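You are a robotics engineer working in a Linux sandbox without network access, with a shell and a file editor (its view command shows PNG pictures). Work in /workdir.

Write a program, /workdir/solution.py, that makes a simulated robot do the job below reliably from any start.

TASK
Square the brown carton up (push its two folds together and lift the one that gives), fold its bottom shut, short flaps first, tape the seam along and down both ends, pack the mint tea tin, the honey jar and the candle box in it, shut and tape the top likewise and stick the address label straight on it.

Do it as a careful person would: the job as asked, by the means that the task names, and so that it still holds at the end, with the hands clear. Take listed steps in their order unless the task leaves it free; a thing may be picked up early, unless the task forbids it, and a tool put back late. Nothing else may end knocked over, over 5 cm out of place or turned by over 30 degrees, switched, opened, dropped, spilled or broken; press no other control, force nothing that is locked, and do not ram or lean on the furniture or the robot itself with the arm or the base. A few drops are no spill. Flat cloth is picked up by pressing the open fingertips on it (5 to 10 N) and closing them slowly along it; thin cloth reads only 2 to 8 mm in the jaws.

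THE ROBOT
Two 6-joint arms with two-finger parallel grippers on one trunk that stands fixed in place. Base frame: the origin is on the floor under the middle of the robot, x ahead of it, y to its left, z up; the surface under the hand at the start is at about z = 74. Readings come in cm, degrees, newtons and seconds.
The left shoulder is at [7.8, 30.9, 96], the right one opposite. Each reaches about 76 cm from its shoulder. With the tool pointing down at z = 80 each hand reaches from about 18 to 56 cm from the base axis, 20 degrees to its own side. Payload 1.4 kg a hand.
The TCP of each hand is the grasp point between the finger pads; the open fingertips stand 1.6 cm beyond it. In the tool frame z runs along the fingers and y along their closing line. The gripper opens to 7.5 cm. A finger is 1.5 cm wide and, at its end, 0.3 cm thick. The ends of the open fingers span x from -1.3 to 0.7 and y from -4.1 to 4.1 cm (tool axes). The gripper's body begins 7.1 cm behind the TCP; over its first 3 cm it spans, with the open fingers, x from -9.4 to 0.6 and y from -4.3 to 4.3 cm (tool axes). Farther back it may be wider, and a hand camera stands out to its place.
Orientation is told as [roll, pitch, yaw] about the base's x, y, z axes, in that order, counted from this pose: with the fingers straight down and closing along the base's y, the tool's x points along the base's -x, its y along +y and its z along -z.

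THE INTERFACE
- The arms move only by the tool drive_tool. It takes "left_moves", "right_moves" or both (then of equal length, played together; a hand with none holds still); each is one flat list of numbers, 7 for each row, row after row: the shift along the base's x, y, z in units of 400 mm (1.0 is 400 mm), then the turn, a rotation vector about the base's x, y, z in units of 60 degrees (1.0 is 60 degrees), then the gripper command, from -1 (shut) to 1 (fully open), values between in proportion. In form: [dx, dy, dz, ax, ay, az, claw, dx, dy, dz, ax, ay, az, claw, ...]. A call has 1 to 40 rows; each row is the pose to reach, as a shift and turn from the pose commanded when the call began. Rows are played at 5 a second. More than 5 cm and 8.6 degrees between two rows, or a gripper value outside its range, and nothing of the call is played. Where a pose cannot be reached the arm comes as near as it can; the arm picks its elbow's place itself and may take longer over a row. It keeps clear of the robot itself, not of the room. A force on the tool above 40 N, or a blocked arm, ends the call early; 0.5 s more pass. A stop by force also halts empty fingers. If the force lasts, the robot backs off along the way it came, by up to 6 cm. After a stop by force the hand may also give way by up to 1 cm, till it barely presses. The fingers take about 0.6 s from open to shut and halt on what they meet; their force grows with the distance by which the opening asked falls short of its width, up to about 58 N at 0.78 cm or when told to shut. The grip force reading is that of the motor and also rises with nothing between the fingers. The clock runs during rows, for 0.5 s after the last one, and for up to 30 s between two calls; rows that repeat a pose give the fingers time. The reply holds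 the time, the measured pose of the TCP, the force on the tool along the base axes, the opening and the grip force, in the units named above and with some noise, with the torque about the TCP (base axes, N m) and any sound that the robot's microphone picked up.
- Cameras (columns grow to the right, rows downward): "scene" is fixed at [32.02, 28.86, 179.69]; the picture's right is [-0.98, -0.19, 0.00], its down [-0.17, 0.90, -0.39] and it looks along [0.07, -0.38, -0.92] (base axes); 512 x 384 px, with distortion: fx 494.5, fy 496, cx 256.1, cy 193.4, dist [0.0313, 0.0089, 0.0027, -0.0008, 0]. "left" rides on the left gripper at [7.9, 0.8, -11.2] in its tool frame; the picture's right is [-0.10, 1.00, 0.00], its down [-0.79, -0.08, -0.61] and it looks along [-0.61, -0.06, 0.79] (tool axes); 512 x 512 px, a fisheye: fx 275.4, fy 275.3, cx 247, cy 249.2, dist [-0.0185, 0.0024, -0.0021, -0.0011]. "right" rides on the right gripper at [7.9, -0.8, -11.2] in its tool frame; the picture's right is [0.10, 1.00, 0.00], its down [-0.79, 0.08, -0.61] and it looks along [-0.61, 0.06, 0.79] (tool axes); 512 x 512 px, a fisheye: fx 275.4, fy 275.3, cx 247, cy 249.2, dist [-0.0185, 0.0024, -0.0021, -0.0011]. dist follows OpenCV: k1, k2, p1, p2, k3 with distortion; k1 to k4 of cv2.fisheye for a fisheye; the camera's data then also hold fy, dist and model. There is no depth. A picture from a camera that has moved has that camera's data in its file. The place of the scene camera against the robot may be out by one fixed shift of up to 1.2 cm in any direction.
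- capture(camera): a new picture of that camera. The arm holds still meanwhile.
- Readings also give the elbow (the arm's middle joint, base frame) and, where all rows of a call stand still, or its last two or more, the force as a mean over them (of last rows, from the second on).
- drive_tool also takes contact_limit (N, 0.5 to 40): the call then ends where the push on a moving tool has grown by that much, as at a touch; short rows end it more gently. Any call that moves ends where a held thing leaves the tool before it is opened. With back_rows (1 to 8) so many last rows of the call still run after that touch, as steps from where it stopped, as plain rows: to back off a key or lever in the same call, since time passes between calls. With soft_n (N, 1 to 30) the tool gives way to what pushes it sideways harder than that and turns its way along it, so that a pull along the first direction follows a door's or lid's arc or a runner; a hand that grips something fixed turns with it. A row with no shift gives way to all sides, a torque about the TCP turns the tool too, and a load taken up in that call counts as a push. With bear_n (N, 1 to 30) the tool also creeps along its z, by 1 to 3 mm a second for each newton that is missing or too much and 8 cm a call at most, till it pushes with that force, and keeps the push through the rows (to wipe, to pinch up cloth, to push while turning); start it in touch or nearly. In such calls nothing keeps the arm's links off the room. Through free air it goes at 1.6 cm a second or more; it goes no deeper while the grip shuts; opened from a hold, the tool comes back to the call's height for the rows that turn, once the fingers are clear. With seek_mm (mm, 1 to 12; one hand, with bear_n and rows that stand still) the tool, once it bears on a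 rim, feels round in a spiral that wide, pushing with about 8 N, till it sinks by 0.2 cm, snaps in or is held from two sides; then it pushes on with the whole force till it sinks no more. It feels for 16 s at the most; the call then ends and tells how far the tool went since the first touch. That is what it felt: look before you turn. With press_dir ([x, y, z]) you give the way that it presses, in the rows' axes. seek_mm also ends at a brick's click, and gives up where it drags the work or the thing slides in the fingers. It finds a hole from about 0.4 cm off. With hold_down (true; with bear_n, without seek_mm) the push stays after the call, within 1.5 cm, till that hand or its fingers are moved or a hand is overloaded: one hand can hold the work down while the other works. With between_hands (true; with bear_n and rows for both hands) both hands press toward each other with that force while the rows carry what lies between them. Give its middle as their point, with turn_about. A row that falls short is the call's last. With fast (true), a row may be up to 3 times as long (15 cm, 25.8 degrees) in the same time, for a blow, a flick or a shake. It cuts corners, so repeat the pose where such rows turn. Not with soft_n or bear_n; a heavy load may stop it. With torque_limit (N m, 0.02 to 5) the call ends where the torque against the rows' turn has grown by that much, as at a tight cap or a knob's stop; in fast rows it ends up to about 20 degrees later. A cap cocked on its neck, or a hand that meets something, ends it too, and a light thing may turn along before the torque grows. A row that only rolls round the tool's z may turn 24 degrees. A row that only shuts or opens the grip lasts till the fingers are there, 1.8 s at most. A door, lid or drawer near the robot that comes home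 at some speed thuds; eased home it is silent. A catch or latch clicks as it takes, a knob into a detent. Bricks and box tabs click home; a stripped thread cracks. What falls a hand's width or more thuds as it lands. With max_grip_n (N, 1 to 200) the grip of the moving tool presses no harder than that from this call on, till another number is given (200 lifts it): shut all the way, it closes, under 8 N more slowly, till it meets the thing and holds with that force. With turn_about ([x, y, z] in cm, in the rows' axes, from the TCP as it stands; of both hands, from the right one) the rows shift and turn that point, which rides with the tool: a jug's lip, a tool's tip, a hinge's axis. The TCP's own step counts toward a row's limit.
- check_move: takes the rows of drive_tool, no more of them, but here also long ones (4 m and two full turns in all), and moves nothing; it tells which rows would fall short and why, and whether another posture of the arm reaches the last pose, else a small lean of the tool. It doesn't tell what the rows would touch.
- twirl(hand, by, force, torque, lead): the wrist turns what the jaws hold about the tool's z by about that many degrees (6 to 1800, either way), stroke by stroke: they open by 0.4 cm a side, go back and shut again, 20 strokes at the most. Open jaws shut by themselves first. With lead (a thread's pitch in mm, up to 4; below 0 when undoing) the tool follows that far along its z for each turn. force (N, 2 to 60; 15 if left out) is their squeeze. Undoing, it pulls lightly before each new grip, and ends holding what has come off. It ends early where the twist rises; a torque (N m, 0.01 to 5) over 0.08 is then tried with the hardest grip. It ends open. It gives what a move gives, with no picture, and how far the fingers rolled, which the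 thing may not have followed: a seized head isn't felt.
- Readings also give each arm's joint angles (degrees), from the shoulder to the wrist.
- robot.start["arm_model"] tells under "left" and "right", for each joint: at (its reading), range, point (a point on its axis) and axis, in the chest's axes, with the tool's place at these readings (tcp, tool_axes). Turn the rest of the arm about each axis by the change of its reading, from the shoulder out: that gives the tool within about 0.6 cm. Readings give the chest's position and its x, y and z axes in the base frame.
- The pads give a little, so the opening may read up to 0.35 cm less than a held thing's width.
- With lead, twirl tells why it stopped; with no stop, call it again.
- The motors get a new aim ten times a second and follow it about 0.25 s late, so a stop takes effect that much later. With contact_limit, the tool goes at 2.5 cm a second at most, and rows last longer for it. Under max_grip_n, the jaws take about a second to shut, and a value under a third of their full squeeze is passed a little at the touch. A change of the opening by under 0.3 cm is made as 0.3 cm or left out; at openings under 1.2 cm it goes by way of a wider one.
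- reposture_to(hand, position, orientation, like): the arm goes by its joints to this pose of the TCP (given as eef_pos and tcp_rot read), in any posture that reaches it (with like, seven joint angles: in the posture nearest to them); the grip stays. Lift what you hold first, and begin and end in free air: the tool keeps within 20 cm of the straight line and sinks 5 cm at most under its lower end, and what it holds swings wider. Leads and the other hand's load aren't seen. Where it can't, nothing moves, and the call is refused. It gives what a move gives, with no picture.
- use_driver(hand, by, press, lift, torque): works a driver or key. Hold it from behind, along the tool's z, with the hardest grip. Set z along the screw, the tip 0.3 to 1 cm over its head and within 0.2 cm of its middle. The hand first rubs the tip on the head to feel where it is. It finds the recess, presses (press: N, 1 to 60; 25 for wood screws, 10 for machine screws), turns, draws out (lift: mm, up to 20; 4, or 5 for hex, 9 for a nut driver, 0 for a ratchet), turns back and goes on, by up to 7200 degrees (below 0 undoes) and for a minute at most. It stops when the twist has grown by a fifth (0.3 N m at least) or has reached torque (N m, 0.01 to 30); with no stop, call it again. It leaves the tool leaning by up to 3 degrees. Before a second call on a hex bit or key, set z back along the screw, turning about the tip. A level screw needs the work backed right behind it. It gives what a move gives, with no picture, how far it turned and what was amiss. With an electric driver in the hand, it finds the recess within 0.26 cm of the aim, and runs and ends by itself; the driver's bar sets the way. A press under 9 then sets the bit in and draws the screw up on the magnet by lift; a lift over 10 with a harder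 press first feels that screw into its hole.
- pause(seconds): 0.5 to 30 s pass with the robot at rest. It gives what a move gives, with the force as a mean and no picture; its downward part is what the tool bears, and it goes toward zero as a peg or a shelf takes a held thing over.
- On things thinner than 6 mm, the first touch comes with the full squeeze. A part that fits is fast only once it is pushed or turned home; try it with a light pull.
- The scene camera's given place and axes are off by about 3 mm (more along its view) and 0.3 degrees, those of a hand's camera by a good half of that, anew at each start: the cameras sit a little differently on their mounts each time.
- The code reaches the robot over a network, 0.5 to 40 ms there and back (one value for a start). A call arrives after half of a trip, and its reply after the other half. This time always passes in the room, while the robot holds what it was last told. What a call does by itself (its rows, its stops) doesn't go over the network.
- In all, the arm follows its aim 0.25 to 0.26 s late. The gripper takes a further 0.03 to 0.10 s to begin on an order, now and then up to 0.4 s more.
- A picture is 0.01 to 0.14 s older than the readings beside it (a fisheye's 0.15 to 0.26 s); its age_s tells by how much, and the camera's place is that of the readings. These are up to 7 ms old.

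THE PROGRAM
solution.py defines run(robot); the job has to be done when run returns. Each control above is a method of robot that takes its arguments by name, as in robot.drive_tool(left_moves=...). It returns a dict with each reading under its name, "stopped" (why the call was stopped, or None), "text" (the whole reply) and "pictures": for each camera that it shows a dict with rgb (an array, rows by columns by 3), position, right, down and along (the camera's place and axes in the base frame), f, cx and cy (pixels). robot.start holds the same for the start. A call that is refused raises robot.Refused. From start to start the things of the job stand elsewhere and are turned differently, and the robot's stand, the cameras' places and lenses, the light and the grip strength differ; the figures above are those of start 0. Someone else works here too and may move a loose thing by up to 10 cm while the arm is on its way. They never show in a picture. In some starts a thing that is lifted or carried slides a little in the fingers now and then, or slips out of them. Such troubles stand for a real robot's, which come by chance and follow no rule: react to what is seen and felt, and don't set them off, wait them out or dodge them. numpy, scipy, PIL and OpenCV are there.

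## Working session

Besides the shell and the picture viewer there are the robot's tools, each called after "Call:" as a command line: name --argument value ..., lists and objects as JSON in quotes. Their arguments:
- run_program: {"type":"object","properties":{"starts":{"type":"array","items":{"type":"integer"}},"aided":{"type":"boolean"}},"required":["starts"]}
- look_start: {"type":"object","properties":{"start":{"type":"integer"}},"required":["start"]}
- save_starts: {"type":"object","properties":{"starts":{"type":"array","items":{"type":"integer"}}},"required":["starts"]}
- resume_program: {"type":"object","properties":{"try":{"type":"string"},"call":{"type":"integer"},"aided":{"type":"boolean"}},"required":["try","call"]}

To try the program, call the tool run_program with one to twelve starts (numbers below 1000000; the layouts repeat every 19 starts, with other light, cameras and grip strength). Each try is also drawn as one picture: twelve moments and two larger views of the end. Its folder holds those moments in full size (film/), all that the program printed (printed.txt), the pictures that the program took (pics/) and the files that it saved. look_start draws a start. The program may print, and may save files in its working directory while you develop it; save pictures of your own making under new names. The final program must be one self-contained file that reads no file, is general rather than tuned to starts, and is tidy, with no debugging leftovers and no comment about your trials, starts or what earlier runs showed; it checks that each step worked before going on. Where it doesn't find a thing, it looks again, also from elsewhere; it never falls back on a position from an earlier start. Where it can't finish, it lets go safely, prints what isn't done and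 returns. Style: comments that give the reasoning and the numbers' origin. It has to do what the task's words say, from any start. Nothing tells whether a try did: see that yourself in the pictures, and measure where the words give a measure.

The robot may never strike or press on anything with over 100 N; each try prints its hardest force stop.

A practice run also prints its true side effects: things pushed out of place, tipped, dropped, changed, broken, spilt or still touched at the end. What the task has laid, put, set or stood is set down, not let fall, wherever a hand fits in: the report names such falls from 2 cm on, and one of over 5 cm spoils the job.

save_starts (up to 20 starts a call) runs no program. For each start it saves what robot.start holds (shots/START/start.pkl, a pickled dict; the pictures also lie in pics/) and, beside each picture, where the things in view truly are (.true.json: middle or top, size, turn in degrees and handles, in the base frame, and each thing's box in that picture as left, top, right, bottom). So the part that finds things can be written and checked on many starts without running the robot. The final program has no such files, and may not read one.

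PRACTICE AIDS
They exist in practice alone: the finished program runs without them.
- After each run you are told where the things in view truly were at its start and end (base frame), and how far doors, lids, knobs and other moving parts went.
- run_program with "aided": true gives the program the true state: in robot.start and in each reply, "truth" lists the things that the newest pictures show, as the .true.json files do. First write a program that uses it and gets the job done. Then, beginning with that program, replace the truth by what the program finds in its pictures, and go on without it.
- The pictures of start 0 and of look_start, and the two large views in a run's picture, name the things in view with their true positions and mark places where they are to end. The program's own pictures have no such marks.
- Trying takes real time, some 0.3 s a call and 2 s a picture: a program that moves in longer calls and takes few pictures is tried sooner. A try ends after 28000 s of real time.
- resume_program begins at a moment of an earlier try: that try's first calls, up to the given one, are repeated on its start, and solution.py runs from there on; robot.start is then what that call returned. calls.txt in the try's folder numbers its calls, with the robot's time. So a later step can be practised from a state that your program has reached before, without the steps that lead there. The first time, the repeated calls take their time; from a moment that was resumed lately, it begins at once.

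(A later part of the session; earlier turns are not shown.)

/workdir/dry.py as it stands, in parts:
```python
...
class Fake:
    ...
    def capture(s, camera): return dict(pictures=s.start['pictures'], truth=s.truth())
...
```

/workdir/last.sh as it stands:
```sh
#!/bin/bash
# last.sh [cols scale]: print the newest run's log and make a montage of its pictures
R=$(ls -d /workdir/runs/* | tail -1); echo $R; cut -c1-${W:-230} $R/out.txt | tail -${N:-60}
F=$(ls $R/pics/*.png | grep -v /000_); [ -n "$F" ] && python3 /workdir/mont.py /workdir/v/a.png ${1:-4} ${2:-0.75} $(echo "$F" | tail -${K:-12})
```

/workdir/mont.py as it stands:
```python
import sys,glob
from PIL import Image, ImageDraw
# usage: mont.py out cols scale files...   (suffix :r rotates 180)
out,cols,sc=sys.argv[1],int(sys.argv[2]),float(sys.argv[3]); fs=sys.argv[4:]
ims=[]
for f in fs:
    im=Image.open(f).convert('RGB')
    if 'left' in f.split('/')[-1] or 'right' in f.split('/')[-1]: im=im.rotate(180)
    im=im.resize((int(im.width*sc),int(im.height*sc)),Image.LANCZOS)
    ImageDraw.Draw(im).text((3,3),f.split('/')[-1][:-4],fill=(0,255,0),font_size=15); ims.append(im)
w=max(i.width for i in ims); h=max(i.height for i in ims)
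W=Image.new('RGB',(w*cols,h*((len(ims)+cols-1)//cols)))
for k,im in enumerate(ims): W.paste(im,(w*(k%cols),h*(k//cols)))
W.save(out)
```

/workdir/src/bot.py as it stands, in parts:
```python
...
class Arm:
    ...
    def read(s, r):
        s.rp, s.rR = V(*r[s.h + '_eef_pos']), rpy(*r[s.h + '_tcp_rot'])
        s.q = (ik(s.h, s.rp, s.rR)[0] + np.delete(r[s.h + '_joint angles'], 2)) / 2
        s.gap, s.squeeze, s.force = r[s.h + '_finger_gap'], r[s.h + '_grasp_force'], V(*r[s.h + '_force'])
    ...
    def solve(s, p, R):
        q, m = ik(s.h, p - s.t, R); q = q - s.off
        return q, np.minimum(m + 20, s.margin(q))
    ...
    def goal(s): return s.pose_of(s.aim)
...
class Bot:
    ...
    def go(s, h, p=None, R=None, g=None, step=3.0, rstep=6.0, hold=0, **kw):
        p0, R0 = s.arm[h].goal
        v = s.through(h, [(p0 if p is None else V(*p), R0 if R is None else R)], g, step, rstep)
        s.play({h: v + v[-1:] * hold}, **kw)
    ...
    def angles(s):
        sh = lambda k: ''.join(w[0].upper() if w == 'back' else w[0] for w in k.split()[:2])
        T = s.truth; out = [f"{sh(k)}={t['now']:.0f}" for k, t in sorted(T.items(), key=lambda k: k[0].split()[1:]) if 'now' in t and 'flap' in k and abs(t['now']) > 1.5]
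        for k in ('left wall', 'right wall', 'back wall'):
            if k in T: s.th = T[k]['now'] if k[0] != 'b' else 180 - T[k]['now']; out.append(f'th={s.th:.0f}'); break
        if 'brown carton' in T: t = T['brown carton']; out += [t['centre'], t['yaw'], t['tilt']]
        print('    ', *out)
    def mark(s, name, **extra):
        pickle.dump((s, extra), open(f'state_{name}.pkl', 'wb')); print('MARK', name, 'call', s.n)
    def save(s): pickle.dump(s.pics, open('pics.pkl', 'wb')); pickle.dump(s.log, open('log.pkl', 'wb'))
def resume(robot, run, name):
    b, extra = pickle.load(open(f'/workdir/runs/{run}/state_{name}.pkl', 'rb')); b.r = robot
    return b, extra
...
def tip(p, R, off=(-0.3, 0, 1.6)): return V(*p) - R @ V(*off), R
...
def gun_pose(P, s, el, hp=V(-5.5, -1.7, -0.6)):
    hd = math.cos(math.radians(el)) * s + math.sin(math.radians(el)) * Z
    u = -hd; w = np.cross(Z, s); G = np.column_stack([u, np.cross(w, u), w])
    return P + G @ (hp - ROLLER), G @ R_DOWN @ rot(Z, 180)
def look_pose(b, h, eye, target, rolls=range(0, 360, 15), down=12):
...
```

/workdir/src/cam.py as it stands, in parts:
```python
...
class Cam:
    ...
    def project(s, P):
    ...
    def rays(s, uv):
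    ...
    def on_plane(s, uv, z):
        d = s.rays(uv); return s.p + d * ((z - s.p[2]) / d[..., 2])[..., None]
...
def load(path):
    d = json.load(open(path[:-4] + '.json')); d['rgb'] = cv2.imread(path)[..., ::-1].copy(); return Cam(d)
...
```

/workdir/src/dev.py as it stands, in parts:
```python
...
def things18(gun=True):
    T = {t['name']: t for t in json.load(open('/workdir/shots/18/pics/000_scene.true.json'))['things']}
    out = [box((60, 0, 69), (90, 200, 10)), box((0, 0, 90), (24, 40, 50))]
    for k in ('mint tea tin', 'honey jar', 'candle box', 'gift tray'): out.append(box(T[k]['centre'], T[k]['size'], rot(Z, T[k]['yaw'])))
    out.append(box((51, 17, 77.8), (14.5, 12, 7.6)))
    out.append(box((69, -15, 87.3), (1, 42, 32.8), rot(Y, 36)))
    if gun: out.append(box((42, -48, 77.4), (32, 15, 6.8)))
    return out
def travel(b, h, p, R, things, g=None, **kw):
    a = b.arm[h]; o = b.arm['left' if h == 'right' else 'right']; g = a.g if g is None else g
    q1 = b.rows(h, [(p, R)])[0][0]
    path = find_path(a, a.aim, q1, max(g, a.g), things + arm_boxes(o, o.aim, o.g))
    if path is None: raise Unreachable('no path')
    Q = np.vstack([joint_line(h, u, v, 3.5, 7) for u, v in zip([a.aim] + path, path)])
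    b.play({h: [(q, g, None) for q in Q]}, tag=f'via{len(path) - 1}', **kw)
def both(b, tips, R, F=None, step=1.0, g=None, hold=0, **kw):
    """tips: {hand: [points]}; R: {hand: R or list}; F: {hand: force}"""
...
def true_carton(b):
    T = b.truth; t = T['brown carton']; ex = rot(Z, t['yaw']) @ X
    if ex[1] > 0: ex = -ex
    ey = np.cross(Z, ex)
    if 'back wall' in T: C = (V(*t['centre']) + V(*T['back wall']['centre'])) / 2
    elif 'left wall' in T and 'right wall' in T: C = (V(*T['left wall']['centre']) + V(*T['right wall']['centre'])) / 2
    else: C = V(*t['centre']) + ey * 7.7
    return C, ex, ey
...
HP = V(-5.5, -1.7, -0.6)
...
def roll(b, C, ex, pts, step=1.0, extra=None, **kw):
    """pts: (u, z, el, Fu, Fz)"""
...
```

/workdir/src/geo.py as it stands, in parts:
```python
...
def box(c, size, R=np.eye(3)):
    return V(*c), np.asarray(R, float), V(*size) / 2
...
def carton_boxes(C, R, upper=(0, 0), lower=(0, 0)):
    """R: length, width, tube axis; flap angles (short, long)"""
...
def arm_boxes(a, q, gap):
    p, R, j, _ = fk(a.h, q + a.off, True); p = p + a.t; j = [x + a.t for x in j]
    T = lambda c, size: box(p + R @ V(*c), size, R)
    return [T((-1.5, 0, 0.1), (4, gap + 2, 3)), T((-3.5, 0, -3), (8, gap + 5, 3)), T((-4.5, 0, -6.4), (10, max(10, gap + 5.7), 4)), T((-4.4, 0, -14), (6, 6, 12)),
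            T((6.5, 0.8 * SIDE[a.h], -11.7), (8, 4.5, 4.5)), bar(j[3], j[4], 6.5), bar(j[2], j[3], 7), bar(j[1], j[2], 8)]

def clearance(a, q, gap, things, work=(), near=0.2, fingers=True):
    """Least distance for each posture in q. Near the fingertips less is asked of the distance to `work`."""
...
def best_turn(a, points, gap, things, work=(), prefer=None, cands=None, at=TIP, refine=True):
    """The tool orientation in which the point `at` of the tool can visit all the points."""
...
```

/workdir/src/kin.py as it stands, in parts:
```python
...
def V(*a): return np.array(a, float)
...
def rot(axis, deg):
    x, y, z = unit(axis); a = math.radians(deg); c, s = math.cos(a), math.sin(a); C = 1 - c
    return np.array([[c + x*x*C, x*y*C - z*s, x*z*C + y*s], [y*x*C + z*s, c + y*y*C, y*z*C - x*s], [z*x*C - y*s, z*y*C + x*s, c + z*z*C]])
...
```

View /workdir/v/a.png

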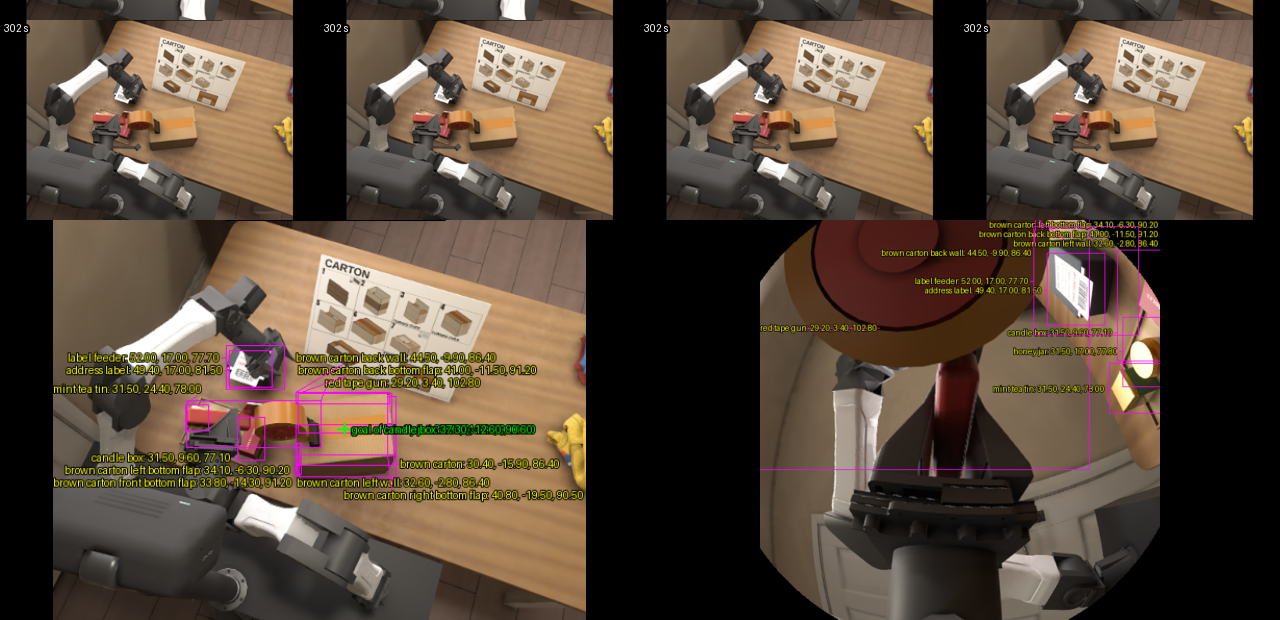

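```bash
cd /workdir && python3 - <<'E'
import sys; sys.path.insert(0,'src')
from cam import *
ims=[]
for s in range(19):
    c=load(f'shots/{s}/pics/000_scene.png'); print(s,c.p.round(0),c.R[:,2].round(2),c.f[0], c.project(V(5,0,135)).round(0))
E
```

```text
0 [ 32.  29. 180.] [ 0.07 -0.38 -0.92] 494.5 [574. 154.]
1 [ 15. -13. 174.] [ 0.19  0.01 -0.98] 431.2 [ 95. 383.]
2 [ -2.  -6. 204.] [ 0.27  0.01 -0.96] 508.0 [214. 280.]
3 [ 18. -73. 143.] [ 0.29  0.62 -0.73] 456.1 [-179. -201.]
4 [ 24.  25. 180.] [ 0.14 -0.38 -0.91] 476.8 [525. 222.]
5 [ 24. -25. 178.] [ 0.19  0.19 -0.96] 432.6 [-64. 280.]
6 [ 27.  16. 173.] [ 0.14 -0.31 -0.94] 359.9 [513. 264.]
7 [ 12. -82. 142.] [ 0.21  0.7  -0.68] 455.3 [  19. -175.]
8 [-13.  41. 188.] [ 0.4  -0.45 -0.8 ] 508.0 [360. 179.]
9 [-18.  45. 156.] [ 0.44 -0.57 -0.69] 508.0 [352.   1.]
10 [  1.  -8. 216.] [ 0.27  0.05 -0.96] 508.0 [210. 304.]
11 [ -7.  25. 203.] [ 0.33 -0.23 -0.92] 508.0 [355. 229.]
12 [  0.  -1. 205.] [ 0.32  0.01 -0.95] 508.0 [253. 327.]
13 [ 22. -36. 173.] [ 0.22  0.2  -0.96] 452.6 [-195.  197.]
14 [-10.   6. 218.] [ 0.33 -0.14 -0.93] 508.0 [257. 284.]
15 [-10. -96. 166.] [ 0.41  0.63 -0.66] 508.0 [ 19. -11.]
16 [ 13. -68. 143.] [ 0.2   0.66 -0.73] 458.1 [ -12. -194.]
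17 [ 24. -26. 179.] [ 0.28  0.09 -0.96] 508.0 [-146.  493.]
18 [ -1. -21. 209.] [ 0.31  0.11 -0.94] 508.0 [137. 277.]
```

```bash
cd /workdir && python3 mont.py v/a.png 3 1.0 shots/{2,8,9,12,15,10}/pics/000_scene.png
```

```text
(no output)
```

View /workdir/v/a.png

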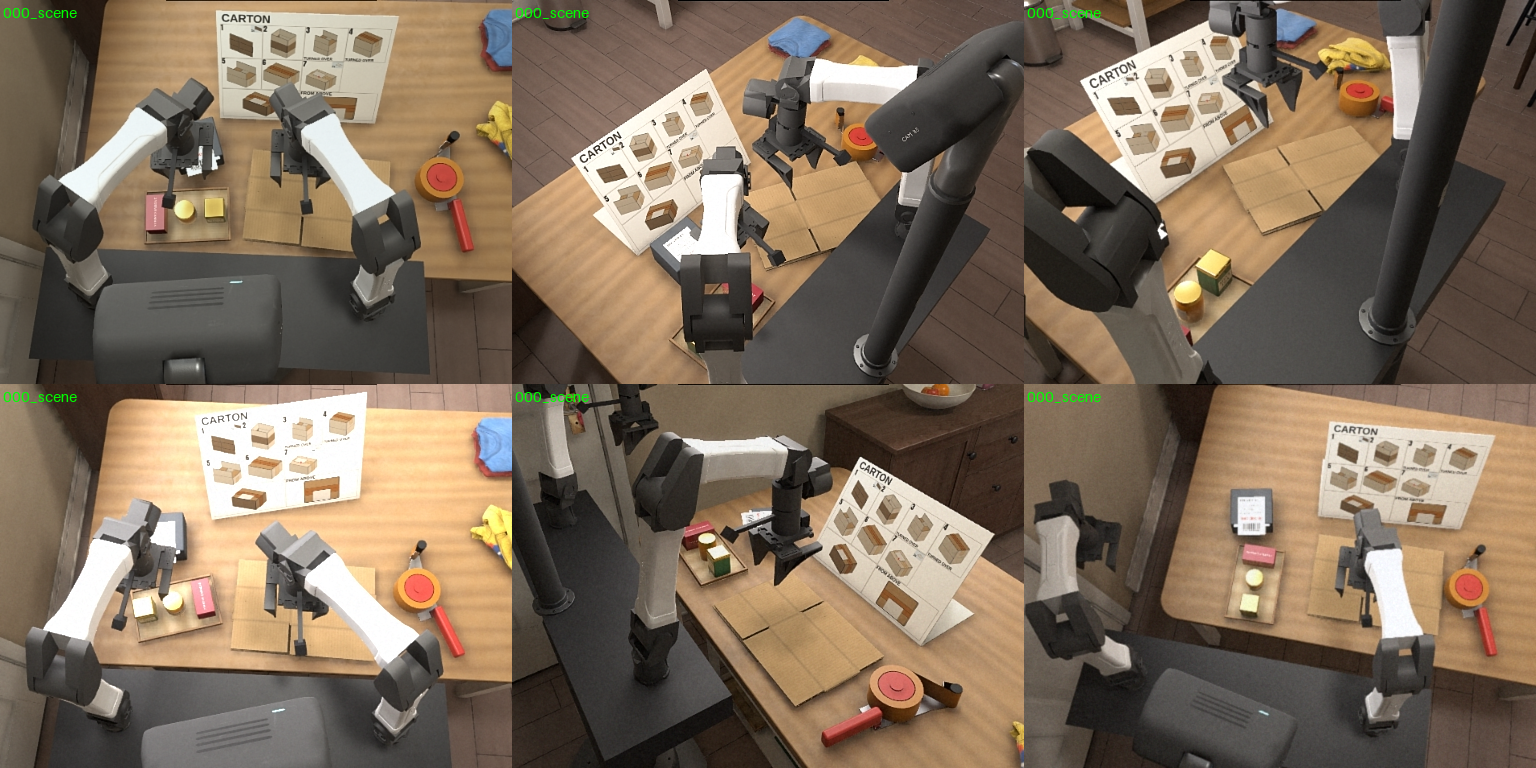

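```bash
cd /workdir && python3 - <<'E'
import sys; sys.path.insert(0,'src')
from cam import *
c={s:load(f'shots/{s}/pics/000_scene.png') for s in (2,8,9,12,15,10)}
def tri(obs):
    A=np.zeros((3,3)); b=np.zeros(3)
    for s,uv in obs.items():
        d=c[s].rays(V(*uv)); M=np.eye(3)-np.outer(d,d); A+=M; b+=M@c[s].p
    return np.linalg.solve(A,b)
print('LED',tri({2:(236,282),12:(279,327),10:(241,329)}))
print('front right corner',tri({2:(423,262),15:(219,314),8:(477,231),9:(481,182)}))
print('mast base',tri({8:(365,353),9:(364,318),15:(41,214)}))
import json
for s in range(19):
    T={t['name']:t for t in json.load(open(f'shots/{s}/pics/000_scene.true.json'))['things']}
    for h in ('left','right'):
        for t in json.load(open(f'shots/{s}/pics/000_{h}.true.json'))['things']: T.setdefault(t['name'],t)
    print(s,*[(k.split()[-1],T[k]['centre'][:2],T[k]['yaw']) for k in ('brown carton','leaflet','gift tray','address label','red tape gun') if k in T])
E
```

```text
LED [  3.22420224  -4.11162997 147.81200493]
front right corner [  3.75734576 -43.78415221  88.03614349]
mast base [-4.60505908e+00 -1.85786157e-02  8.77546554e+01]
0 ('carton', [40.9, -18.6], -93.0) ('tray', [34.4, 9.1], -92.0) ('label', [53.9, 17.1], -107.0) ('gun', [44.3, -52.2], -7.0)
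1 ('leaflet', [67.0, -26.2], -100.0) ('tray', [28.1, 13.2], -75.0) ('label', [45.9, 7.9], -99.0)
2 ('carton', [33.2, -12.8], -94.0) ('tray', [27.5, 13.1], 95.0) ('label', [42.4, 10.8], -73.0)
3 ('carton', [37.5, -16.0], -90.0) ('tray', [30.4, 10.1], 95.0) ('label', [49.4, 12.0], -90.0)
4 ('carton', [39.3, -21.0], -99.0) ('tray', [36.0, 8.1], -81.0) ('label', [54.2, 9.6], -85.0)
5 ('carton', [43.8, -11.3], -76.0) ('tray', [37.8, 26.3], 79.0) ('label', [54.4, 15.8], -74.0)
6 ('leaflet', [76.8, -26.5], -93.0) ('tray', [34.5, 16.4], -97.0) ('label', [48.7, 3.5], -83.0)
7 ('carton', [29.7, -19.0], -93.0) ('tray', [28.8, 17.1], 114.0) ('label', [44.7, 3.8], -92.0)
8 ('leaflet', [65.5, -7.0], -90.0) ('tray', [27.4, 12.1], -85.0) ('label', [43.6, 6.5], -94.0)
9 ('carton', [34.6, -24.7], -117.0) ('leaflet', [62.2, -22.2], -92.0) ('tray', [26.8, 13.2], 96.0) ('label', [44.8, 10.1], -92.0)
10 ('carton', [44.2, -20.5], -89.0) ('tray', [37.9, 6.1], 1.0) ('label', [55.4, 10.3], -78.0) ('gun', [43.2, -54.5], 18.0)
11 ('carton', [33.3, -10.8], -102.0) ('tray', [25.4, 24.0], -98.0) ('label', [41.7, 19.3], -65.0)
12 ('carton', [35.8, -4.8], -92.0) ('tray', [34.3, 21.2], -75.0) ('label', [49.5, 25.7], -84.0)
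13 ('carton', [39.9, -14.6], -107.0) ('tray', [34.1, 16.3], -64.0) ('label', [50.8, 13.4], -85.0)
14 ('carton', [27.3, -21.2], -84.0) ('tray', [28.8, 10.8], 82.0) ('label', [44.9, 10.5], -87.0)
15 ('carton', [41.7, -20.1], -90.0) ('label', [55.2, 7.8], -115.0)
16 ('carton', [32.5, -11.0], -90.0) ('tray', [26.5, 17.0], -90.0) ('label', [44.4, 17.0], -90.0)
17 ('carton', [49.4, -17.7], -72.0) ('tray', [43.0, 9.2], 177.0) ('label', [61.5, 13.9], -84.0)
18 ('carton', [40.7, -8.1], -85.0) ('leaflet', [69.0, -15.0], -90.0) ('tray', [31.5, 17.0], -90.0) ('label', [49.4, 17.0], -90.0)
```

```bash
cd /workdir && python3 - <<'E'
import re
s=open('src/dev.py').read()
s=s.replace("box((0, 0, 90), (24, 40, 50))]","box((0, 0, 84), (25, 90, 8.5)), box((-4.6, 0, 115), (7, 7, 60)), box((-3, 0, 146), (20, 26, 16))]")
s+='''
def gun_boxes(p, R, hp=HP):
    G = R @ np.diag([1.0, -1, -1]); o = p - G @ hp
    return [box(o + G @ V(*c), size, G) for c, size in (((-9.2, -1.7, -0.6), (12.4, 2.6, 3.4)), ((3.7, 0.75, 0), (11, 7, 5.6)), ((3.7, 0.75, 0), (7, 11, 5.6)), ((11, -3, 0), (8.5, 6, 5.6)))]
'''
open('src/dev.py','w').write(s)
E
cat > t.py <<'E'
import sys; sys.path.insert(0,'/workdir/src')
from dev import *
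from cam import load
print(load('shots/15/pics/000_scene.png').on_plane(V(219,314),88), load('shots/2/pics/000_scene.png').on_plane(V(423,262),88))
b,e=resume(None,'038_start18','top'); T=things18(False); a=b.arm['right']; l=b.arm['left']
for cx,cy in ((37.3,-12.9),(36,-18),(42,-15),(32,-12)):
  for yaw in (-75,-64,-50,-35,-20,0):
    C=V(cx,cy,86.4); ex=rot(Z,yaw)@X; ey=np.cross(Z,ex); Rc=np.column_stack([ex,ey,Z]); K=carton_boxes(C,Rc,(90,90))
    O=[]; ms=[]
    for u,z,el in ((15,0,115),(12.6,0,115),(11,6.5,100),(5,6.3,80),(-4,6.3,70),(-13,6.3,56),(-12.6,0,56),(-20,2,56)):
        p,R=gun_pose(C+ex*u+Z*z,-ex,el); q,m=a.solve(p,R); ms.append((int(m),round(float(clearance(a,q,2.2,T)[0]))))
        if u<0: O+=arm_boxes(a,q,2.2)+gun_boxes(p,R)
    out=[]
    for u in (-7,0):
        s,R,m,c=best_turn(l,[C+ex*u+ey*6+Z*5.3],0,T+O,K)
        out.append(None if R is None else (int(m),round(float(c),1),(Rc.T@R[:,2]).round(1).tolist()))
    print(cx,cy,yaw,'R',min(m for m,c in ms),min(c for m,c in ms),'L',out)
E
python3 t.py
```

```text
[ 15.34 -44.96  88.  ] [ 15.96 -43.08  88.  ]
37.3 -12.9 -75 R 13 8 L [(44, -2.3, [0.7, -0.2, -0.6]), (23, -3.5, [0.8, -0.3, -0.5])]
37.3 -12.9 -64 R 19 6 L [(10, 0.9, [0.5, -0.8, -0.4]), (12, -0.1, [0.6, -0.7, -0.3])]
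37.3 -12.9 -50 R 25 3 L [(12, 2.2, [0.2, -0.5, -0.9]), (44, 2.1, [0.7, -0.5, -0.5])]
37.3 -12.9 -35 R 16 3 L [(41, 2.4, [0.6, -0.6, -0.5]), (44, 3.0, [0.6, -0.6, -0.5])]
37.3 -12.9 -20 R 10 2 L [(39, 2.6, [0.6, -0.7, -0.5]), (31, 2.3, [0.1, -0.5, -0.9])]
37.3 -12.9 0 R -2 3 L [(36, 2.6, [0.6, -0.6, -0.5]), (35, 2.2, [-0.1, -0.5, -0.9])]
36 -18 -75 R 12 9 L [(12, -0.9, [0.7, -0.6, -0.4]), (5, -1.7, [0.8, -0.6, 0.0])]
36 -18 -64 R 16 5 L [(10, 2.0, [0.5, -0.7, -0.4]), (13, 0.9, [0.6, -0.7, -0.5])]
36 -18 -50 R 18 2 L [(27, 2.7, [0.4, -0.8, -0.5]), (49, 2.1, [0.7, -0.5, -0.5])]
36 -18 -35 R 11 3 L [(48, 2.6, [0.6, -0.6, -0.5]), (17, 2.8, [0.2, -0.9, -0.3])]
36 -18 -20 R 3 3 L [(43, 2.2, [0.7, -0.5, -0.5]), (17, 2.8, [-0.1, -0.9, -0.3])]
36 -18 0 R -91 2 L [(55, 2.5, [0.5, -0.6, -0.6]), (46, 2.5, [0.5, -0.7, -0.5])]
42 -15 -75 R 20 8 L [(14, -3.0, [0.9, -0.3, -0.2]), (2, -2.2, [0.8, -0.6, 0.0])]
42 -15 -64 R 26 8 L [(13, 0.2, [0.6, -0.7, -0.4]), (9, -0.7, [0.7, -0.7, -0.2])]
42 -15 -50 R 25 7 L [(26, 3.2, [0.4, -0.8, -0.5]), (21, 2.2, [0.6, -0.7, -0.3])]
42 -15 -35 R 14 3 L [(29, 3.4, [0.2, -0.7, -0.6]), (14, 2.8, [0.2, -0.9, -0.3])]
42 -15 -20 R 9 1 L [(14, 2.5, [-0.1, -0.5, -0.9]), (55, 2.6, [0.6, -0.7, -0.5])]
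42 -15 0 R -89 8 L [(50, 3.3, [0.3, -0.8, -0.5]), (59, 2.8, [0.3, -0.8, -0.5])]
32 -12 -75 R 7 6 L [(24, -1.7, [0.7, -0.5, -0.5]), (16, -2.1, [0.7, -0.6, -0.3])]
32 -12 -64 R 11 2 L [(14, 2.1, [0.5, -0.8, -0.4]), (9, 1.8, [0.4, -0.7, -0.6])]
32 -12 -50 R 16 -3 L [(43, 2.3, [0.7, -0.5, -0.5]), (16, 2.7, [0.4, -0.9, -0.3])]
32 -12 -35 R 18 -2 L [(31, 2.3, [0.7, -0.5, -0.5]), (14, 2.2, [0.0, -0.5, -0.9])]
32 -12 -20 R 11 -1 L [(26, 2.0, [0.7, -0.5, -0.5]), (44, 3.0, [0.6, -0.7, -0.5])]
32 -12 0 R -6 -1 L [(29, 2.5, [0.3, -0.8, -0.5]), (50, 2.9, [0.2, -0.6, -0.8])]
```

```bash
cd /workdir && sed -i 's/box((0, 0, 84), (25, 90, 8.5))/box((0, 0, 84), (31.6, 90, 8.4))/' src/dev.py && cat > src/exp.py <<'E'
from dev import *
def run(robot):
    b, e = resume(robot, '036_start18', 'hold')
    try:
        T = things18(False); C, ex, ey = true_carton(b); Rc = np.column_stack([ex, ey, Z]); K = carton_boxes(C, Rc, (90, 90)); a = b.arm['right']; l = b.arm['left']
        travel(b, 'right', *gun_pose(C + ex * 16 + Z * 0, -ex, 125), T + K)
        roll(b, C, ex, [(13.3, 0, 125, 0, 0), (12.5, 0, 125, -6, 0)], step=0.4)
        roll(b, C, ex, [(12.5, 4.5, 125, -6, 1)], step=0.6)
        roll(b, C, ex, [(12.7, 5.2, 122, -3, 1), (12.7, 7, 116, 0, 0), (10, 7.2, 105, 0, 0)], step=0.6)
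        roll(b, C, ex, [(9.5, 6.3, 100, 0, -5)], step=0.4)
        roll(b, C, ex, [(3, 6.3, 90, -0.7, -5)]); b.capture('scene')
        O = []
        for u, z, el in ((-4, 6.3, 70), (-13, 6.3, 56), (-12.6, 0, 56), (-20, 2, 56)):
            p, R = gun_pose(C + ex * u + Z * z, -ex, el); O += arm_boxes(a, a.solve(p, R)[0], 2.2) + gun_boxes(p, R)
        P = C - ex * 7 + ey * 6 + Z * 5.3
        s, R, m, c = best_turn(l, [P], 0, T + O, K); print(m, c)
        b.go('left', l.goal[0] + Z * 3 - ex * 1, step=1)
        travel(b, 'left', *tip(P + Z * 3, R), T + K + gun_boxes(*a.pose), g=0)
        both(b, {'left': [P + Z * 0.7, P]}, {'left': R}, {'left': [-Z * 0, -Z * 10]}, step=0.5)
        roll(b, C, ex, [(-4, 6.3, 70, -0.7, -5), (-10, 6.3, 58, -0.7, -5)]); b.capture('scene'); b.mark('end', C=C, ex=ex)
        roll(b, C, ex, [(-11, 6.6, 56, 0, 0), (-14.5, 6.6, 56, 0, 0), (-14.3, 3.2, 56, 0, 0)], step=0.7)
        roll(b, C, ex, [(-12.6, 3.2, 56, 6, 0)], step=0.3); b.angles()
        roll(b, C, ex, [(-12.6, 0, 56, 6, -0.7)], step=0.5); b.angles(); b.capture('scene')
        roll(b, C, ex, [(-14, 0, 56, 0, 0), (-18, 4, 60, 0, 0), (-20, 10, 70, 0, 0)]); b.angles(); b.mark('cut', C=C, ex=ex)
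        b.go('left', l.goal[0] + Z * 3, step=1)
        travel(b, 'right', V(39, -56.2, 92), rpy(0, 0, 225), T + K); b.capture('scene')
        travel(b, 'left', *look_pose(b, 'left', C - ex * 32 + Z * 14, C - ex * 11, down=25), T + K); b.capture('left'); b.mark('taped', C=C, ex=ex)
    finally: b.save()
E
python3 dry.py
```

```text
10.037202742320503 0.8730562210083006
MARK end call 134
MARK cut call 139
MARK taped call 144
DRY OK
```

Call:
resume_program --try "036_start18" --call 122 --aided true

```text
start 18: the program ran to its end; ended at 324 s after 22 calls; force stops 0; side effects: parcel gun is still touched; picture: runs/044_start18/film.png
truly, at the start (base frame, cm): brown carton middle [40.7, -8.1, 74.2], turned -85.0 degrees; mint tea tin middle [31.5, 24.4, 78.0], turned -90.0 degrees; brown carton inside top [36.5, -8.5, 81.8], turned -85.0 degrees; honey jar middle [31.5, 17.0, 77.8], turned -90.0 degrees; candle box middle [31.5, 9.6, 77.1], turned 0.0 degrees; address label middle [49.4, 17.0, 81.5], turned -90.0 degrees; brown carton front bottom flap middle [32.1, -8.8, 74.2], turned to 0.0 degrees (shut 90.0, open 0.0); brown carton left bottom flap middle [32.2, -5.3, 74.8], turned to 0.0 degrees (shut 90.0, open 0.0); brown carton left wall middle [40.4, -4.6, 74.8], turned to 2.0 degrees (shut 90.0, open 0.0); brown carton back bottom flap middle [33.3, -23.8, 75.1], turned to 0.0 degrees (shut 90.0, open 0.0); brown carton back wall middle [41.9, -23.1, 75.1], turned to 178.0 degrees (shut 90.0, open 0.0); brown carton left top flap middle [48.7, -4.0, 74.8], turned to 0.0 degrees (shut 90.0, open 0.0); brown carton front top flap middle [49.3, -7.4, 74.2], turned to 0.0 degrees (shut 90.0, open 0.0); brown carton back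 top flap middle [50.5, -22.4, 75.1], turned to 0.0 degrees (shut 90.0, open 0.0); gift tray middle [31.5, 17.0, 74.7], turned -90.0 degrees; leaflet middle [69.0, -15.0, 87.3], turned -90.0 degrees
truly, at the end (base frame, cm): brown carton middle [34.4, -18.4, 86.4], turned -50.0 degrees; mint tea tin middle [31.5, 24.4, 78.0], turned -90.0 degrees; brown carton inside top [40.2, -13.5, 90.6], turned -50.0 degrees; honey jar middle [31.5, 17.0, 77.8], turned -90.0 degrees; candle box middle [31.5, 9.6, 77.1], turned 0.0 degrees; address label middle [49.4, 17.0, 81.5], turned -90.0 degrees; red tape gun middle [41.5, -50.8, 92.3], turned 45.0 degrees; brown carton left wall middle [33.3, -5.2, 86.4], turned to 87.5 degrees (shut 90.0, open 0.0); brown carton left bottom flap middle [35.6, -8.1, 90.2], turned to 99.0 degrees (shut 90.0, open 0.0); brown carton back bottom flap middle [43.6, -11.5, 91.2], turned to 90.4 degrees (shut 90.0, open 0.0); brown carton left top flap middle [33.3, -5.2, 78.2], turned to 1.3 degrees (shut 90.0, open 0.0); brown carton front bottom flap middle [37.3, -16.0, 91.2], turned to 90.5 degrees (shut 90.0, open 0.0); brown carton back wall middle [46.5, -9.0, 86.4], turned to 92.5 degrees (shut 90.0, open 0.0); gift tray middle [31.5, 17.0, 74.7], turned -90.0 degrees; brown carton back top flap middle [46.5, -9.0, 77.8], turned to -0.1 degrees (shut 90.0, open 0.0); brown carton right bottom flap middle [45.3, -19.3, 90.5], turned to 94.9 degrees (shut 90.0, open 0.0)
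truly, parts that move: brown carton front bottom flap turns from 90 (shut) to 0 (open) degrees: 0 at the start, 0 to 90.5 on the way, 90.5 at the end; brown carton left bottom flap turns from 90 (shut) to 0 (open) degrees: 0 at the start, 0 to 99 on the way, 99 at the end; brown carton left wall turns from 90 (shut) to 0 (open) degrees: 2 at the start, 2 to 87.5 on the way, 87.5 at the end; brown carton back bottom flap turns from 90 (shut) to 0 (open) degrees: 0 at the start, 0 to 90.4 on the way, 90.4 at the end; brown carton back wall turns from 90 (shut) to 0 (open) degrees: 178 at the start, 92.5 to 178 on the way, 92.5 at the end; brown carton left top flap turns from 90 (shut) to 0 (open) degrees: 0 at the start, 0 to 1.3 on the way, 1.3 at the end; brown carton front top flap turns from 90 (shut) to 0 (open) degrees: 0 at the start, 0 to 1.7 on the way, 0.9 at the end; brown carton back top flap turns from 90 (shut) to 0 (open) degrees: 0 at the start, -0.2 to 2.3 on the way, -0.1 at the end
wall 92
```

```bash
cd /workdir && K=5 N=64 W=110 ./last.sh 3 1.0 | grep -v '^\[.* r .*gap'
```

```text
/workdir/runs/044_start18
     roller [12.2  -0.48 -0.29] want (12.5, 0, 125, -6, 0)
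   !! None ['heard: rip, rip']
     roller [12.17 -0.29  4.43] want (12.5, 4.5, 125, -6, 1)
     roller [10.25  0.29  7.6 ] want (10, 7.2, 105, 0, 0)
   !! None ['heard: rip']
     roller [9.81 0.1  6.55] want (9.5, 6.3, 100, 0, -5)
   !! None ['heard: rip, rip']
     roller [ 2.49 -0.15  6.54] want (3, 6.3, 90, -0.7, -5)
10.037202742320503 0.8730562210083006
[130]  l 33.8 -5.6 95.8 e 0.2 0.1 -0.2 r -0 -0 0 F -1 1 -3
[131] via1 l 40.2 -2.6 95.4 e 0.3 0.3 -0.8 r 1 0 -0 F -4 0 0
[132]  l 40.2 -2.6 92.4 e 0.2 0.2 -0.5 r 1 1 0 F 1 1 11
     lb=99 Bb=90 fb=90 Bt=2 ft=2 th=87 [30.3, -15.9, 86.4] -64.0 90
   !! None ['heard: rip, rip, rip, rip']
     roller [-10.12   0.35   6.88] want (-10, 6.3, 58, -0.7, -5)
MARK end call 134
     roller [-13.64  -0.27   3.42] want (-14.3, 3.2, 56, 0, 0)
     roller [-10.37  -1.09   3.34] want (-12.6, 3.2, 56, 6, 0)
     lb=99 Bb=90 fb=90 rb=95 th=87 [34.3, -18.4, 86.4] -50.0 90
   !! None ['heard: snap']
     roller [-10.51  -1.04   0.13] want (-12.6, 0, 56, 6, -0.7)
     lb=99 Bb=90 fb=90 rb=95 th=88 [34.3, -18.4, 86.4] -50.0 90
     roller [-20.31   0.02   9.96] want (-20, 10, 70, 0, 0)
     lb=99 Bb=90 fb=90 rb=95 th=88 [34.3, -18.4, 86.4] -50.0 90
MARK cut call 139
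[140]  l 40.2 -2.6 95.4 e 0.3 0.2 0.5 r -0 0 1 F -2 0 -3
[143] via0 l 31.5 5.3 97.2 e -0.6 0.0 0.0 r 0 2 -0 F 4 0 1
MARK taped call 144
```

View /workdir/v/a.png

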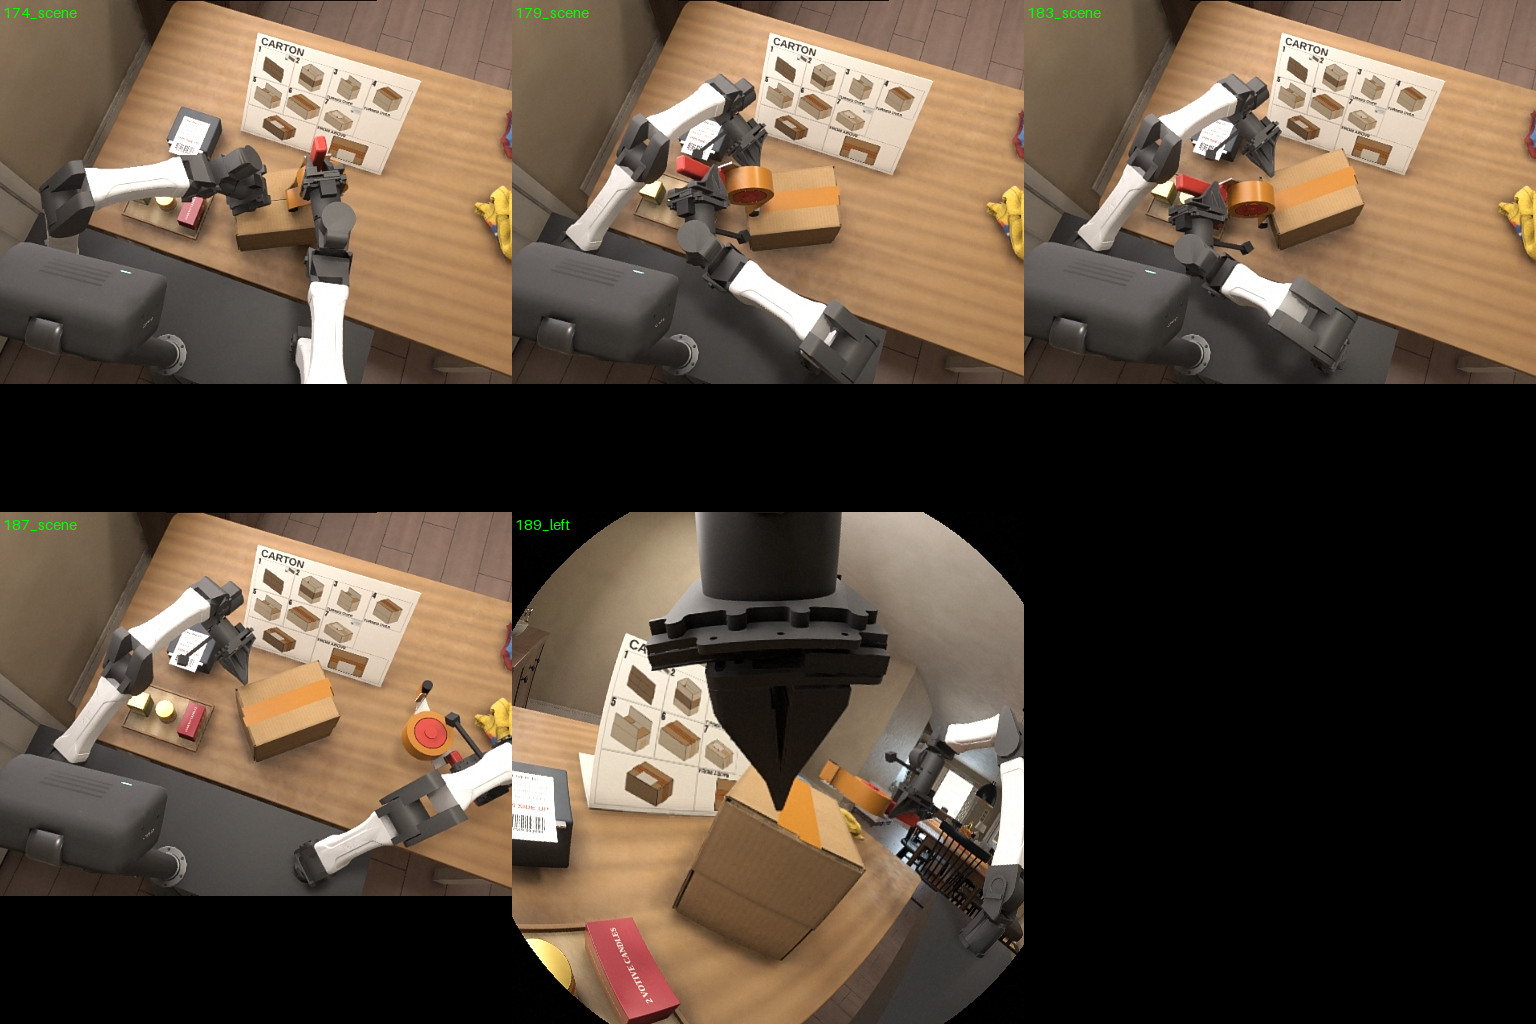

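```bash
cd /workdir && cat > src/exp.py <<'E'
from dev import *
def run(robot):
    b, e = resume(robot, '044_start18', 'end')
    try:
        T = things18(False); C, ex = e['C'], e['ex']; ey = np.cross(Z, ex); Rc = np.column_stack([ex, ey, Z]); K = carton_boxes(C, Rc, (90, 90)); a = b.arm['right']; l = b.arm['left']
        O = []; el = 50
        for u, z, e in ((-10, 6.3, 58), (-13, 6.3, el), (-12.6, 0, el), (-18, 3, el)):
            p, R = gun_pose(C + ex * u + Z * z, -ex, e); O += arm_boxes(a, a.solve(p, R)[0], 2.2) + gun_boxes(p, R)
        P = C - ex * 1 + ey * 1.5 + Z * 5.3
        s, R, m, c = best_turn(l, [P], 0, T + O, K); print(m, c, Rc.T @ R[:, 2])
        b.go('left', l.goal[0] + Z * 2, step=1)
        b.go('left', *tip(P + Z * 2, R), step=1)
        both(b, {'left': [P + Z * 0.7, P]}, {'left': R}, {'left': [-Z * 0, -Z * 11]}, step=0.5); b.capture('scene'); b.mark('brace', C=C, ex=ex)
        roll(b, C, ex, [(-11, 6.6, el, 0, 0), (-14.5, 6.6, el, 0, 0), (-14.3, 3.5, el, 0, 0)], step=0.7)
        roll(b, C, ex, [(-12.6, 3.5, el, 6, 0)], step=0.3); b.angles()
        for z in (2.3, 1.1, -0.1): roll(b, C, ex, [(-12.6, z, el, 6, -0.7)], step=0.4)
        b.angles(); b.capture('scene')
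        roll(b, C, ex, [(-14, 0, el, 0, 0), (-16, 1, el, 0, 0)])
        roll(b, C, ex, [(-18, 4, 60, 0, 0), (-20, 10, 70, 0, 0)]); b.angles(); b.mark('cut', C=C, ex=ex)
        b.go('left', l.goal[0] + Z * 3 + ey * 3, step=1)
        travel(b, 'right', V(39, -56.2, 92), rpy(0, 0, 225), T + K); b.capture('scene')
        travel(b, 'left', *look_pose(b, 'left', C - ex * 32 + Z * 14, C - ex * 11, down=25), T + K); b.capture('left'); b.mark('taped', C=C, ex=ex)
    finally: b.save()
E
python3 dry.py
```

```text
16.715779012197498 -2.62875611782074 [ 0.59 -0.74 -0.33]
MARK brace call 138
MARK cut call 146
MARK taped call 152
DRY OK
```

```bash
cd /workdir && for v in "57 -4 2" "57 -1 2" "57 -5 2.5" "60 -4 2"; do set -- $v; sed -i -E "s/O = \[\]; el = [0-9]+/O = []; el = $1/; s/P = C [-+] ex \* [-0-9.]+ \+ ey \* [0-9.]+/P = C + ex * $2 + ey * $3/; s/\(-18, 3, el\)\):/(-15, 1, el)):/" src/exp.py; echo $v $(python3 dry.py | head -1); done
```

```text
57 -4 2 12.415603725402995 -0.16643963715568835 [ 0.51 -0.81 -0.3 ]
57 -1 2 11.59837999393553 -0.5604633808135988 [ 0.54 -0.76 -0.37]
57 -5 2.5 7.8392579435398915 0.3340550739314233 [ 0.47 -0.79 -0.39]
60 -4 2 11.259773149654357 0.40773372650146467 [ 0.48 -0.77 -0.41]
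```

```bash
cd /workdir && sed -i -E "s/O = \[\]; el = [0-9]+/O = []; el = 58/" src/exp.py && sed -i 's/(-18, 4, 60, 0, 0), (-20, 10, 70, 0, 0)/(-17, 5, 65, 0, 0), (-17, 12, 75, 0, 0)/; s/(-14, 0, el, 0, 0), (-16, 1, el, 0, 0)/(-14, 0, el, 0, 0), (-15.5, 1, el + 2, 0, 0)/' src/exp.py && python3 dry.py
```

```text
12.753851459770587 0.06548631254344753 [ 0.5  -0.79 -0.37]
MARK brace call 138
MARK cut call 146
Traceback (most recent call last):
  File "/workdir/src/bot.py", line 120, in go
    v = s.through(h, [(p0 if p is None else V(*p), R0 if R is None else R)], g, step, rstep)
  File "/workdir/src/bot.py", line 112, in through
    return s.rows(h, out, g, F)
  File "/workdir/src/bot.py", line 106, in rows
    if m < 0: raise Unreachable(f'{h} cannot reach {p} {to_rpy(R)} q={q}')
bot.Unreachable: left cannot reach [39.59 -6.21 94.07] [-68.38  -3.73 -33.22] q=[28.92 69.88 27.19 87.14 20.54 -8.19]
```

Call:
resume_program --try "044_start18" --call 134 --aided true

```text
start 18: the program ran to its end; ended at 308 s after 6 calls; force stops 0; side effects: parcel back bottom is still touched; parcel gun is still touched; picture: runs/045_start18/film.png
truly, at the start (base frame, cm): brown carton middle [40.7, -8.1, 74.2], turned -85.0 degrees; mint tea tin middle [31.5, 24.4, 78.0], turned -90.0 degrees; brown carton inside top [36.5, -8.5, 81.8], turned -85.0 degrees; honey jar middle [31.5, 17.0, 77.8], turned -90.0 degrees; candle box middle [31.5, 9.6, 77.1], turned 0.0 degrees; address label middle [49.4, 17.0, 81.5], turned -90.0 degrees; brown carton front bottom flap middle [32.1, -8.8, 74.2], turned to 0.0 degrees (shut 90.0, open 0.0); brown carton left bottom flap middle [32.2, -5.3, 74.8], turned to 0.0 degrees (shut 90.0, open 0.0);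 brown carton left wall middle [40.4, -4.6, 74.8], turned to 2.0 degrees (shut 90.0, open 0.0); brown carton back bottom flap middle [33.3, -23.8, 75.1], turned to 0.0 degrees (shut 90.0, open 0.0); brown carton back wall middle [41.9, -23.1, 75.1], turned to 178.0 degrees (shut 90.0, open 0.0); brown carton left top flap middle [48.7, -4.0, 74.8], turned to 0.0 degrees (shut 90.0, open 0.0); brown carton front top flap middle [49.3, -7.4, 74.2], turned to 0.0 degrees (shut 90.0, open 0.0); brown carton back top flap middle [50.5, -22.4, 75.1], turned to 0.0 degrees (shut 90.0, open 0.0); gift tray middle [31.5, 17.0, 74.7], turned -90.0 degrees; leaflet middle [69.0, -15.0, 87.3], turned -90.0 degrees
truly, at the end (base frame, cm): brown carton middle [30.5, -15.8, 86.4], turned -64.0 degrees; mint tea tin middle [31.5, 24.4, 78.0], turned -90.0 degrees; brown carton inside top [37.4, -12.5, 90.6], turned -64.0 degrees; candle box middle [31.5, 9.6, 77.1], turned 0.0 degrees; address label middle [49.4, 17.0, 81.5], turned -90.0 degrees; brown carton left bottom flap middle [34.2, -6.2, 90.2], turned to 99.0 degrees (shut 90.0, open 0.0); brown carton back bottom flap middle [41.2, -11.4, 91.2], turned to 90.4 degrees (shut 90.0, open 0.0); red tape gun middle [30.5, 0.7, 106.5], turned -70.0 degrees; brown carton left wall middle [32.8, -2.7, 86.4], turned to 87.4 degrees (shut 90.0, open 0.0); brown carton front bottom flap middle [34.0, -14.2, 91.2], turned to 90.5 degrees (shut 90.0, open 0.0); brown carton back wall middle [44.6, -9.8, 86.4], turned to 92.6 degrees (shut 90.0, open 0.0); brown carton right bottom flap middle [40.9, -19.4, 90.5], turned to 95.1 degrees (shut 90.0, open 0.0); brown carton left top flap middle [32.8, -2.8, 78.2], turned to 1.3 degrees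 (shut 90.0, open 0.0); brown carton back top flap middle [44.4, -9.9, 77.8], turned to 3.6 degrees (shut 90.0, open 0.0); brown carton right wall middle [42.4, -22.9, 86.4], turned to 87.4 degrees (shut 90.0, open 0.0); brown carton front top flap middle [30.5, -15.8, 77.8], turned to 0.1 degrees (shut 90.0, open 0.0)
truly, parts that move: brown carton front bottom flap turns from 90 (shut) to 0 (open) degrees: 0 at the start, 0 to 90.5 on the way, 90.5 at the end; brown carton left bottom flap turns from 90 (shut) to 0 (open) degrees: 0 at the start, 0 to 99 on the way, 99 at the end; brown carton left wall turns from 90 (shut) to 0 (open) degrees: 2 at the start, 2 to 87.4 on the way, 87.4 at the end; brown carton back bottom flap turns from 90 (shut) to 0 (open) degrees: 0 at the start, 0 to 90.4 on the way, 90.4 at the end; brown carton back wall turns from 90 (shut) to 0 (open) degrees: 178 at the start, 92.6 to 178 on the way, 92.6 at the end; brown carton left top flap turns from 90 (shut) to 0 (open) degrees: 0 at the start, 0 to 1.3 on the way, 1.3 at the end; brown carton front top flap turns from 90 (shut) to 0 (open) degrees: 0 at the start, 0 to 2 on the way, 0.1 at the end; brown carton back top flap turns from 90 (shut) to 0 (open) degrees: 0 at the start, 0 to 3.6 on the way, 3.6 at the end
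EXC
wall 15
```

```bash
cd /workdir && K=3 N=64 W=110 ./last.sh 3 1.0 | grep -v '^\[.* r .*gap'
```

```text
/workdir/runs/045_start18
12.753851459770587 0.06548631254344753 [ 0.5  -0.79 -0.37]
[135]  l 40.2 -2.6 94.4 e 0.4 0.0 0.2 r -0 0 0 F 1 -0 -2
[136]  l 38.0 -7.0 94.3 e -0.1 -0.2 -0.1 r 0 1 0 F 2 -0 -2
[137]  l 38.0 -7.0 92.3 e -0.2 -0.0 -0.6 r -0 0 -1 F 2 -0 13
     lb=99 Bb=90 fb=90 rb=95 Bt=2 ft=2 th=87 [30.3, -15.9, 86.4] -64.0 90
MARK brace call 138
   !! None ['the left forearm leant on something, up to 8 N']
     roller [-13.33   0.43   5.99] want (-14.3, 3.5, 58, 0, 0)
   !! None ['right hand out of reach, approached as far as the arm can: row 1 (row 1: the arm would meet the o
Traceback (most recent call last):
  File "solution.py", line 6, in run
    try: exp.run(robot)
         ~~~~~~~^^^^^^^
  File "/workdir/src/exp.py", line 15, in run
    roll(b, C, ex, [(-12.6, 3.5, el, 6, 0)], step=0.3); b.angles()
    ~~~~^^^^^^^^^^^^^^^^^^^^^^^^^^^^^^^^^^^^^^^^^^^^^^
  File "/workdir/src/dev.py", line 124, in roll
    b.play({'right': rows, **(extra or {})}, **kw); d = roller_of(a) - C
    ~~~~~~^^^^^^^^^^^^^^^^^^^^^^^^^^^^^^^^^^^^^^^^
  File "/workdir/src/bot.py", line 101, in play
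    raise Stopped(s.last['stopped'] or 'out of reach')
bot.Stopped: out of reach
```

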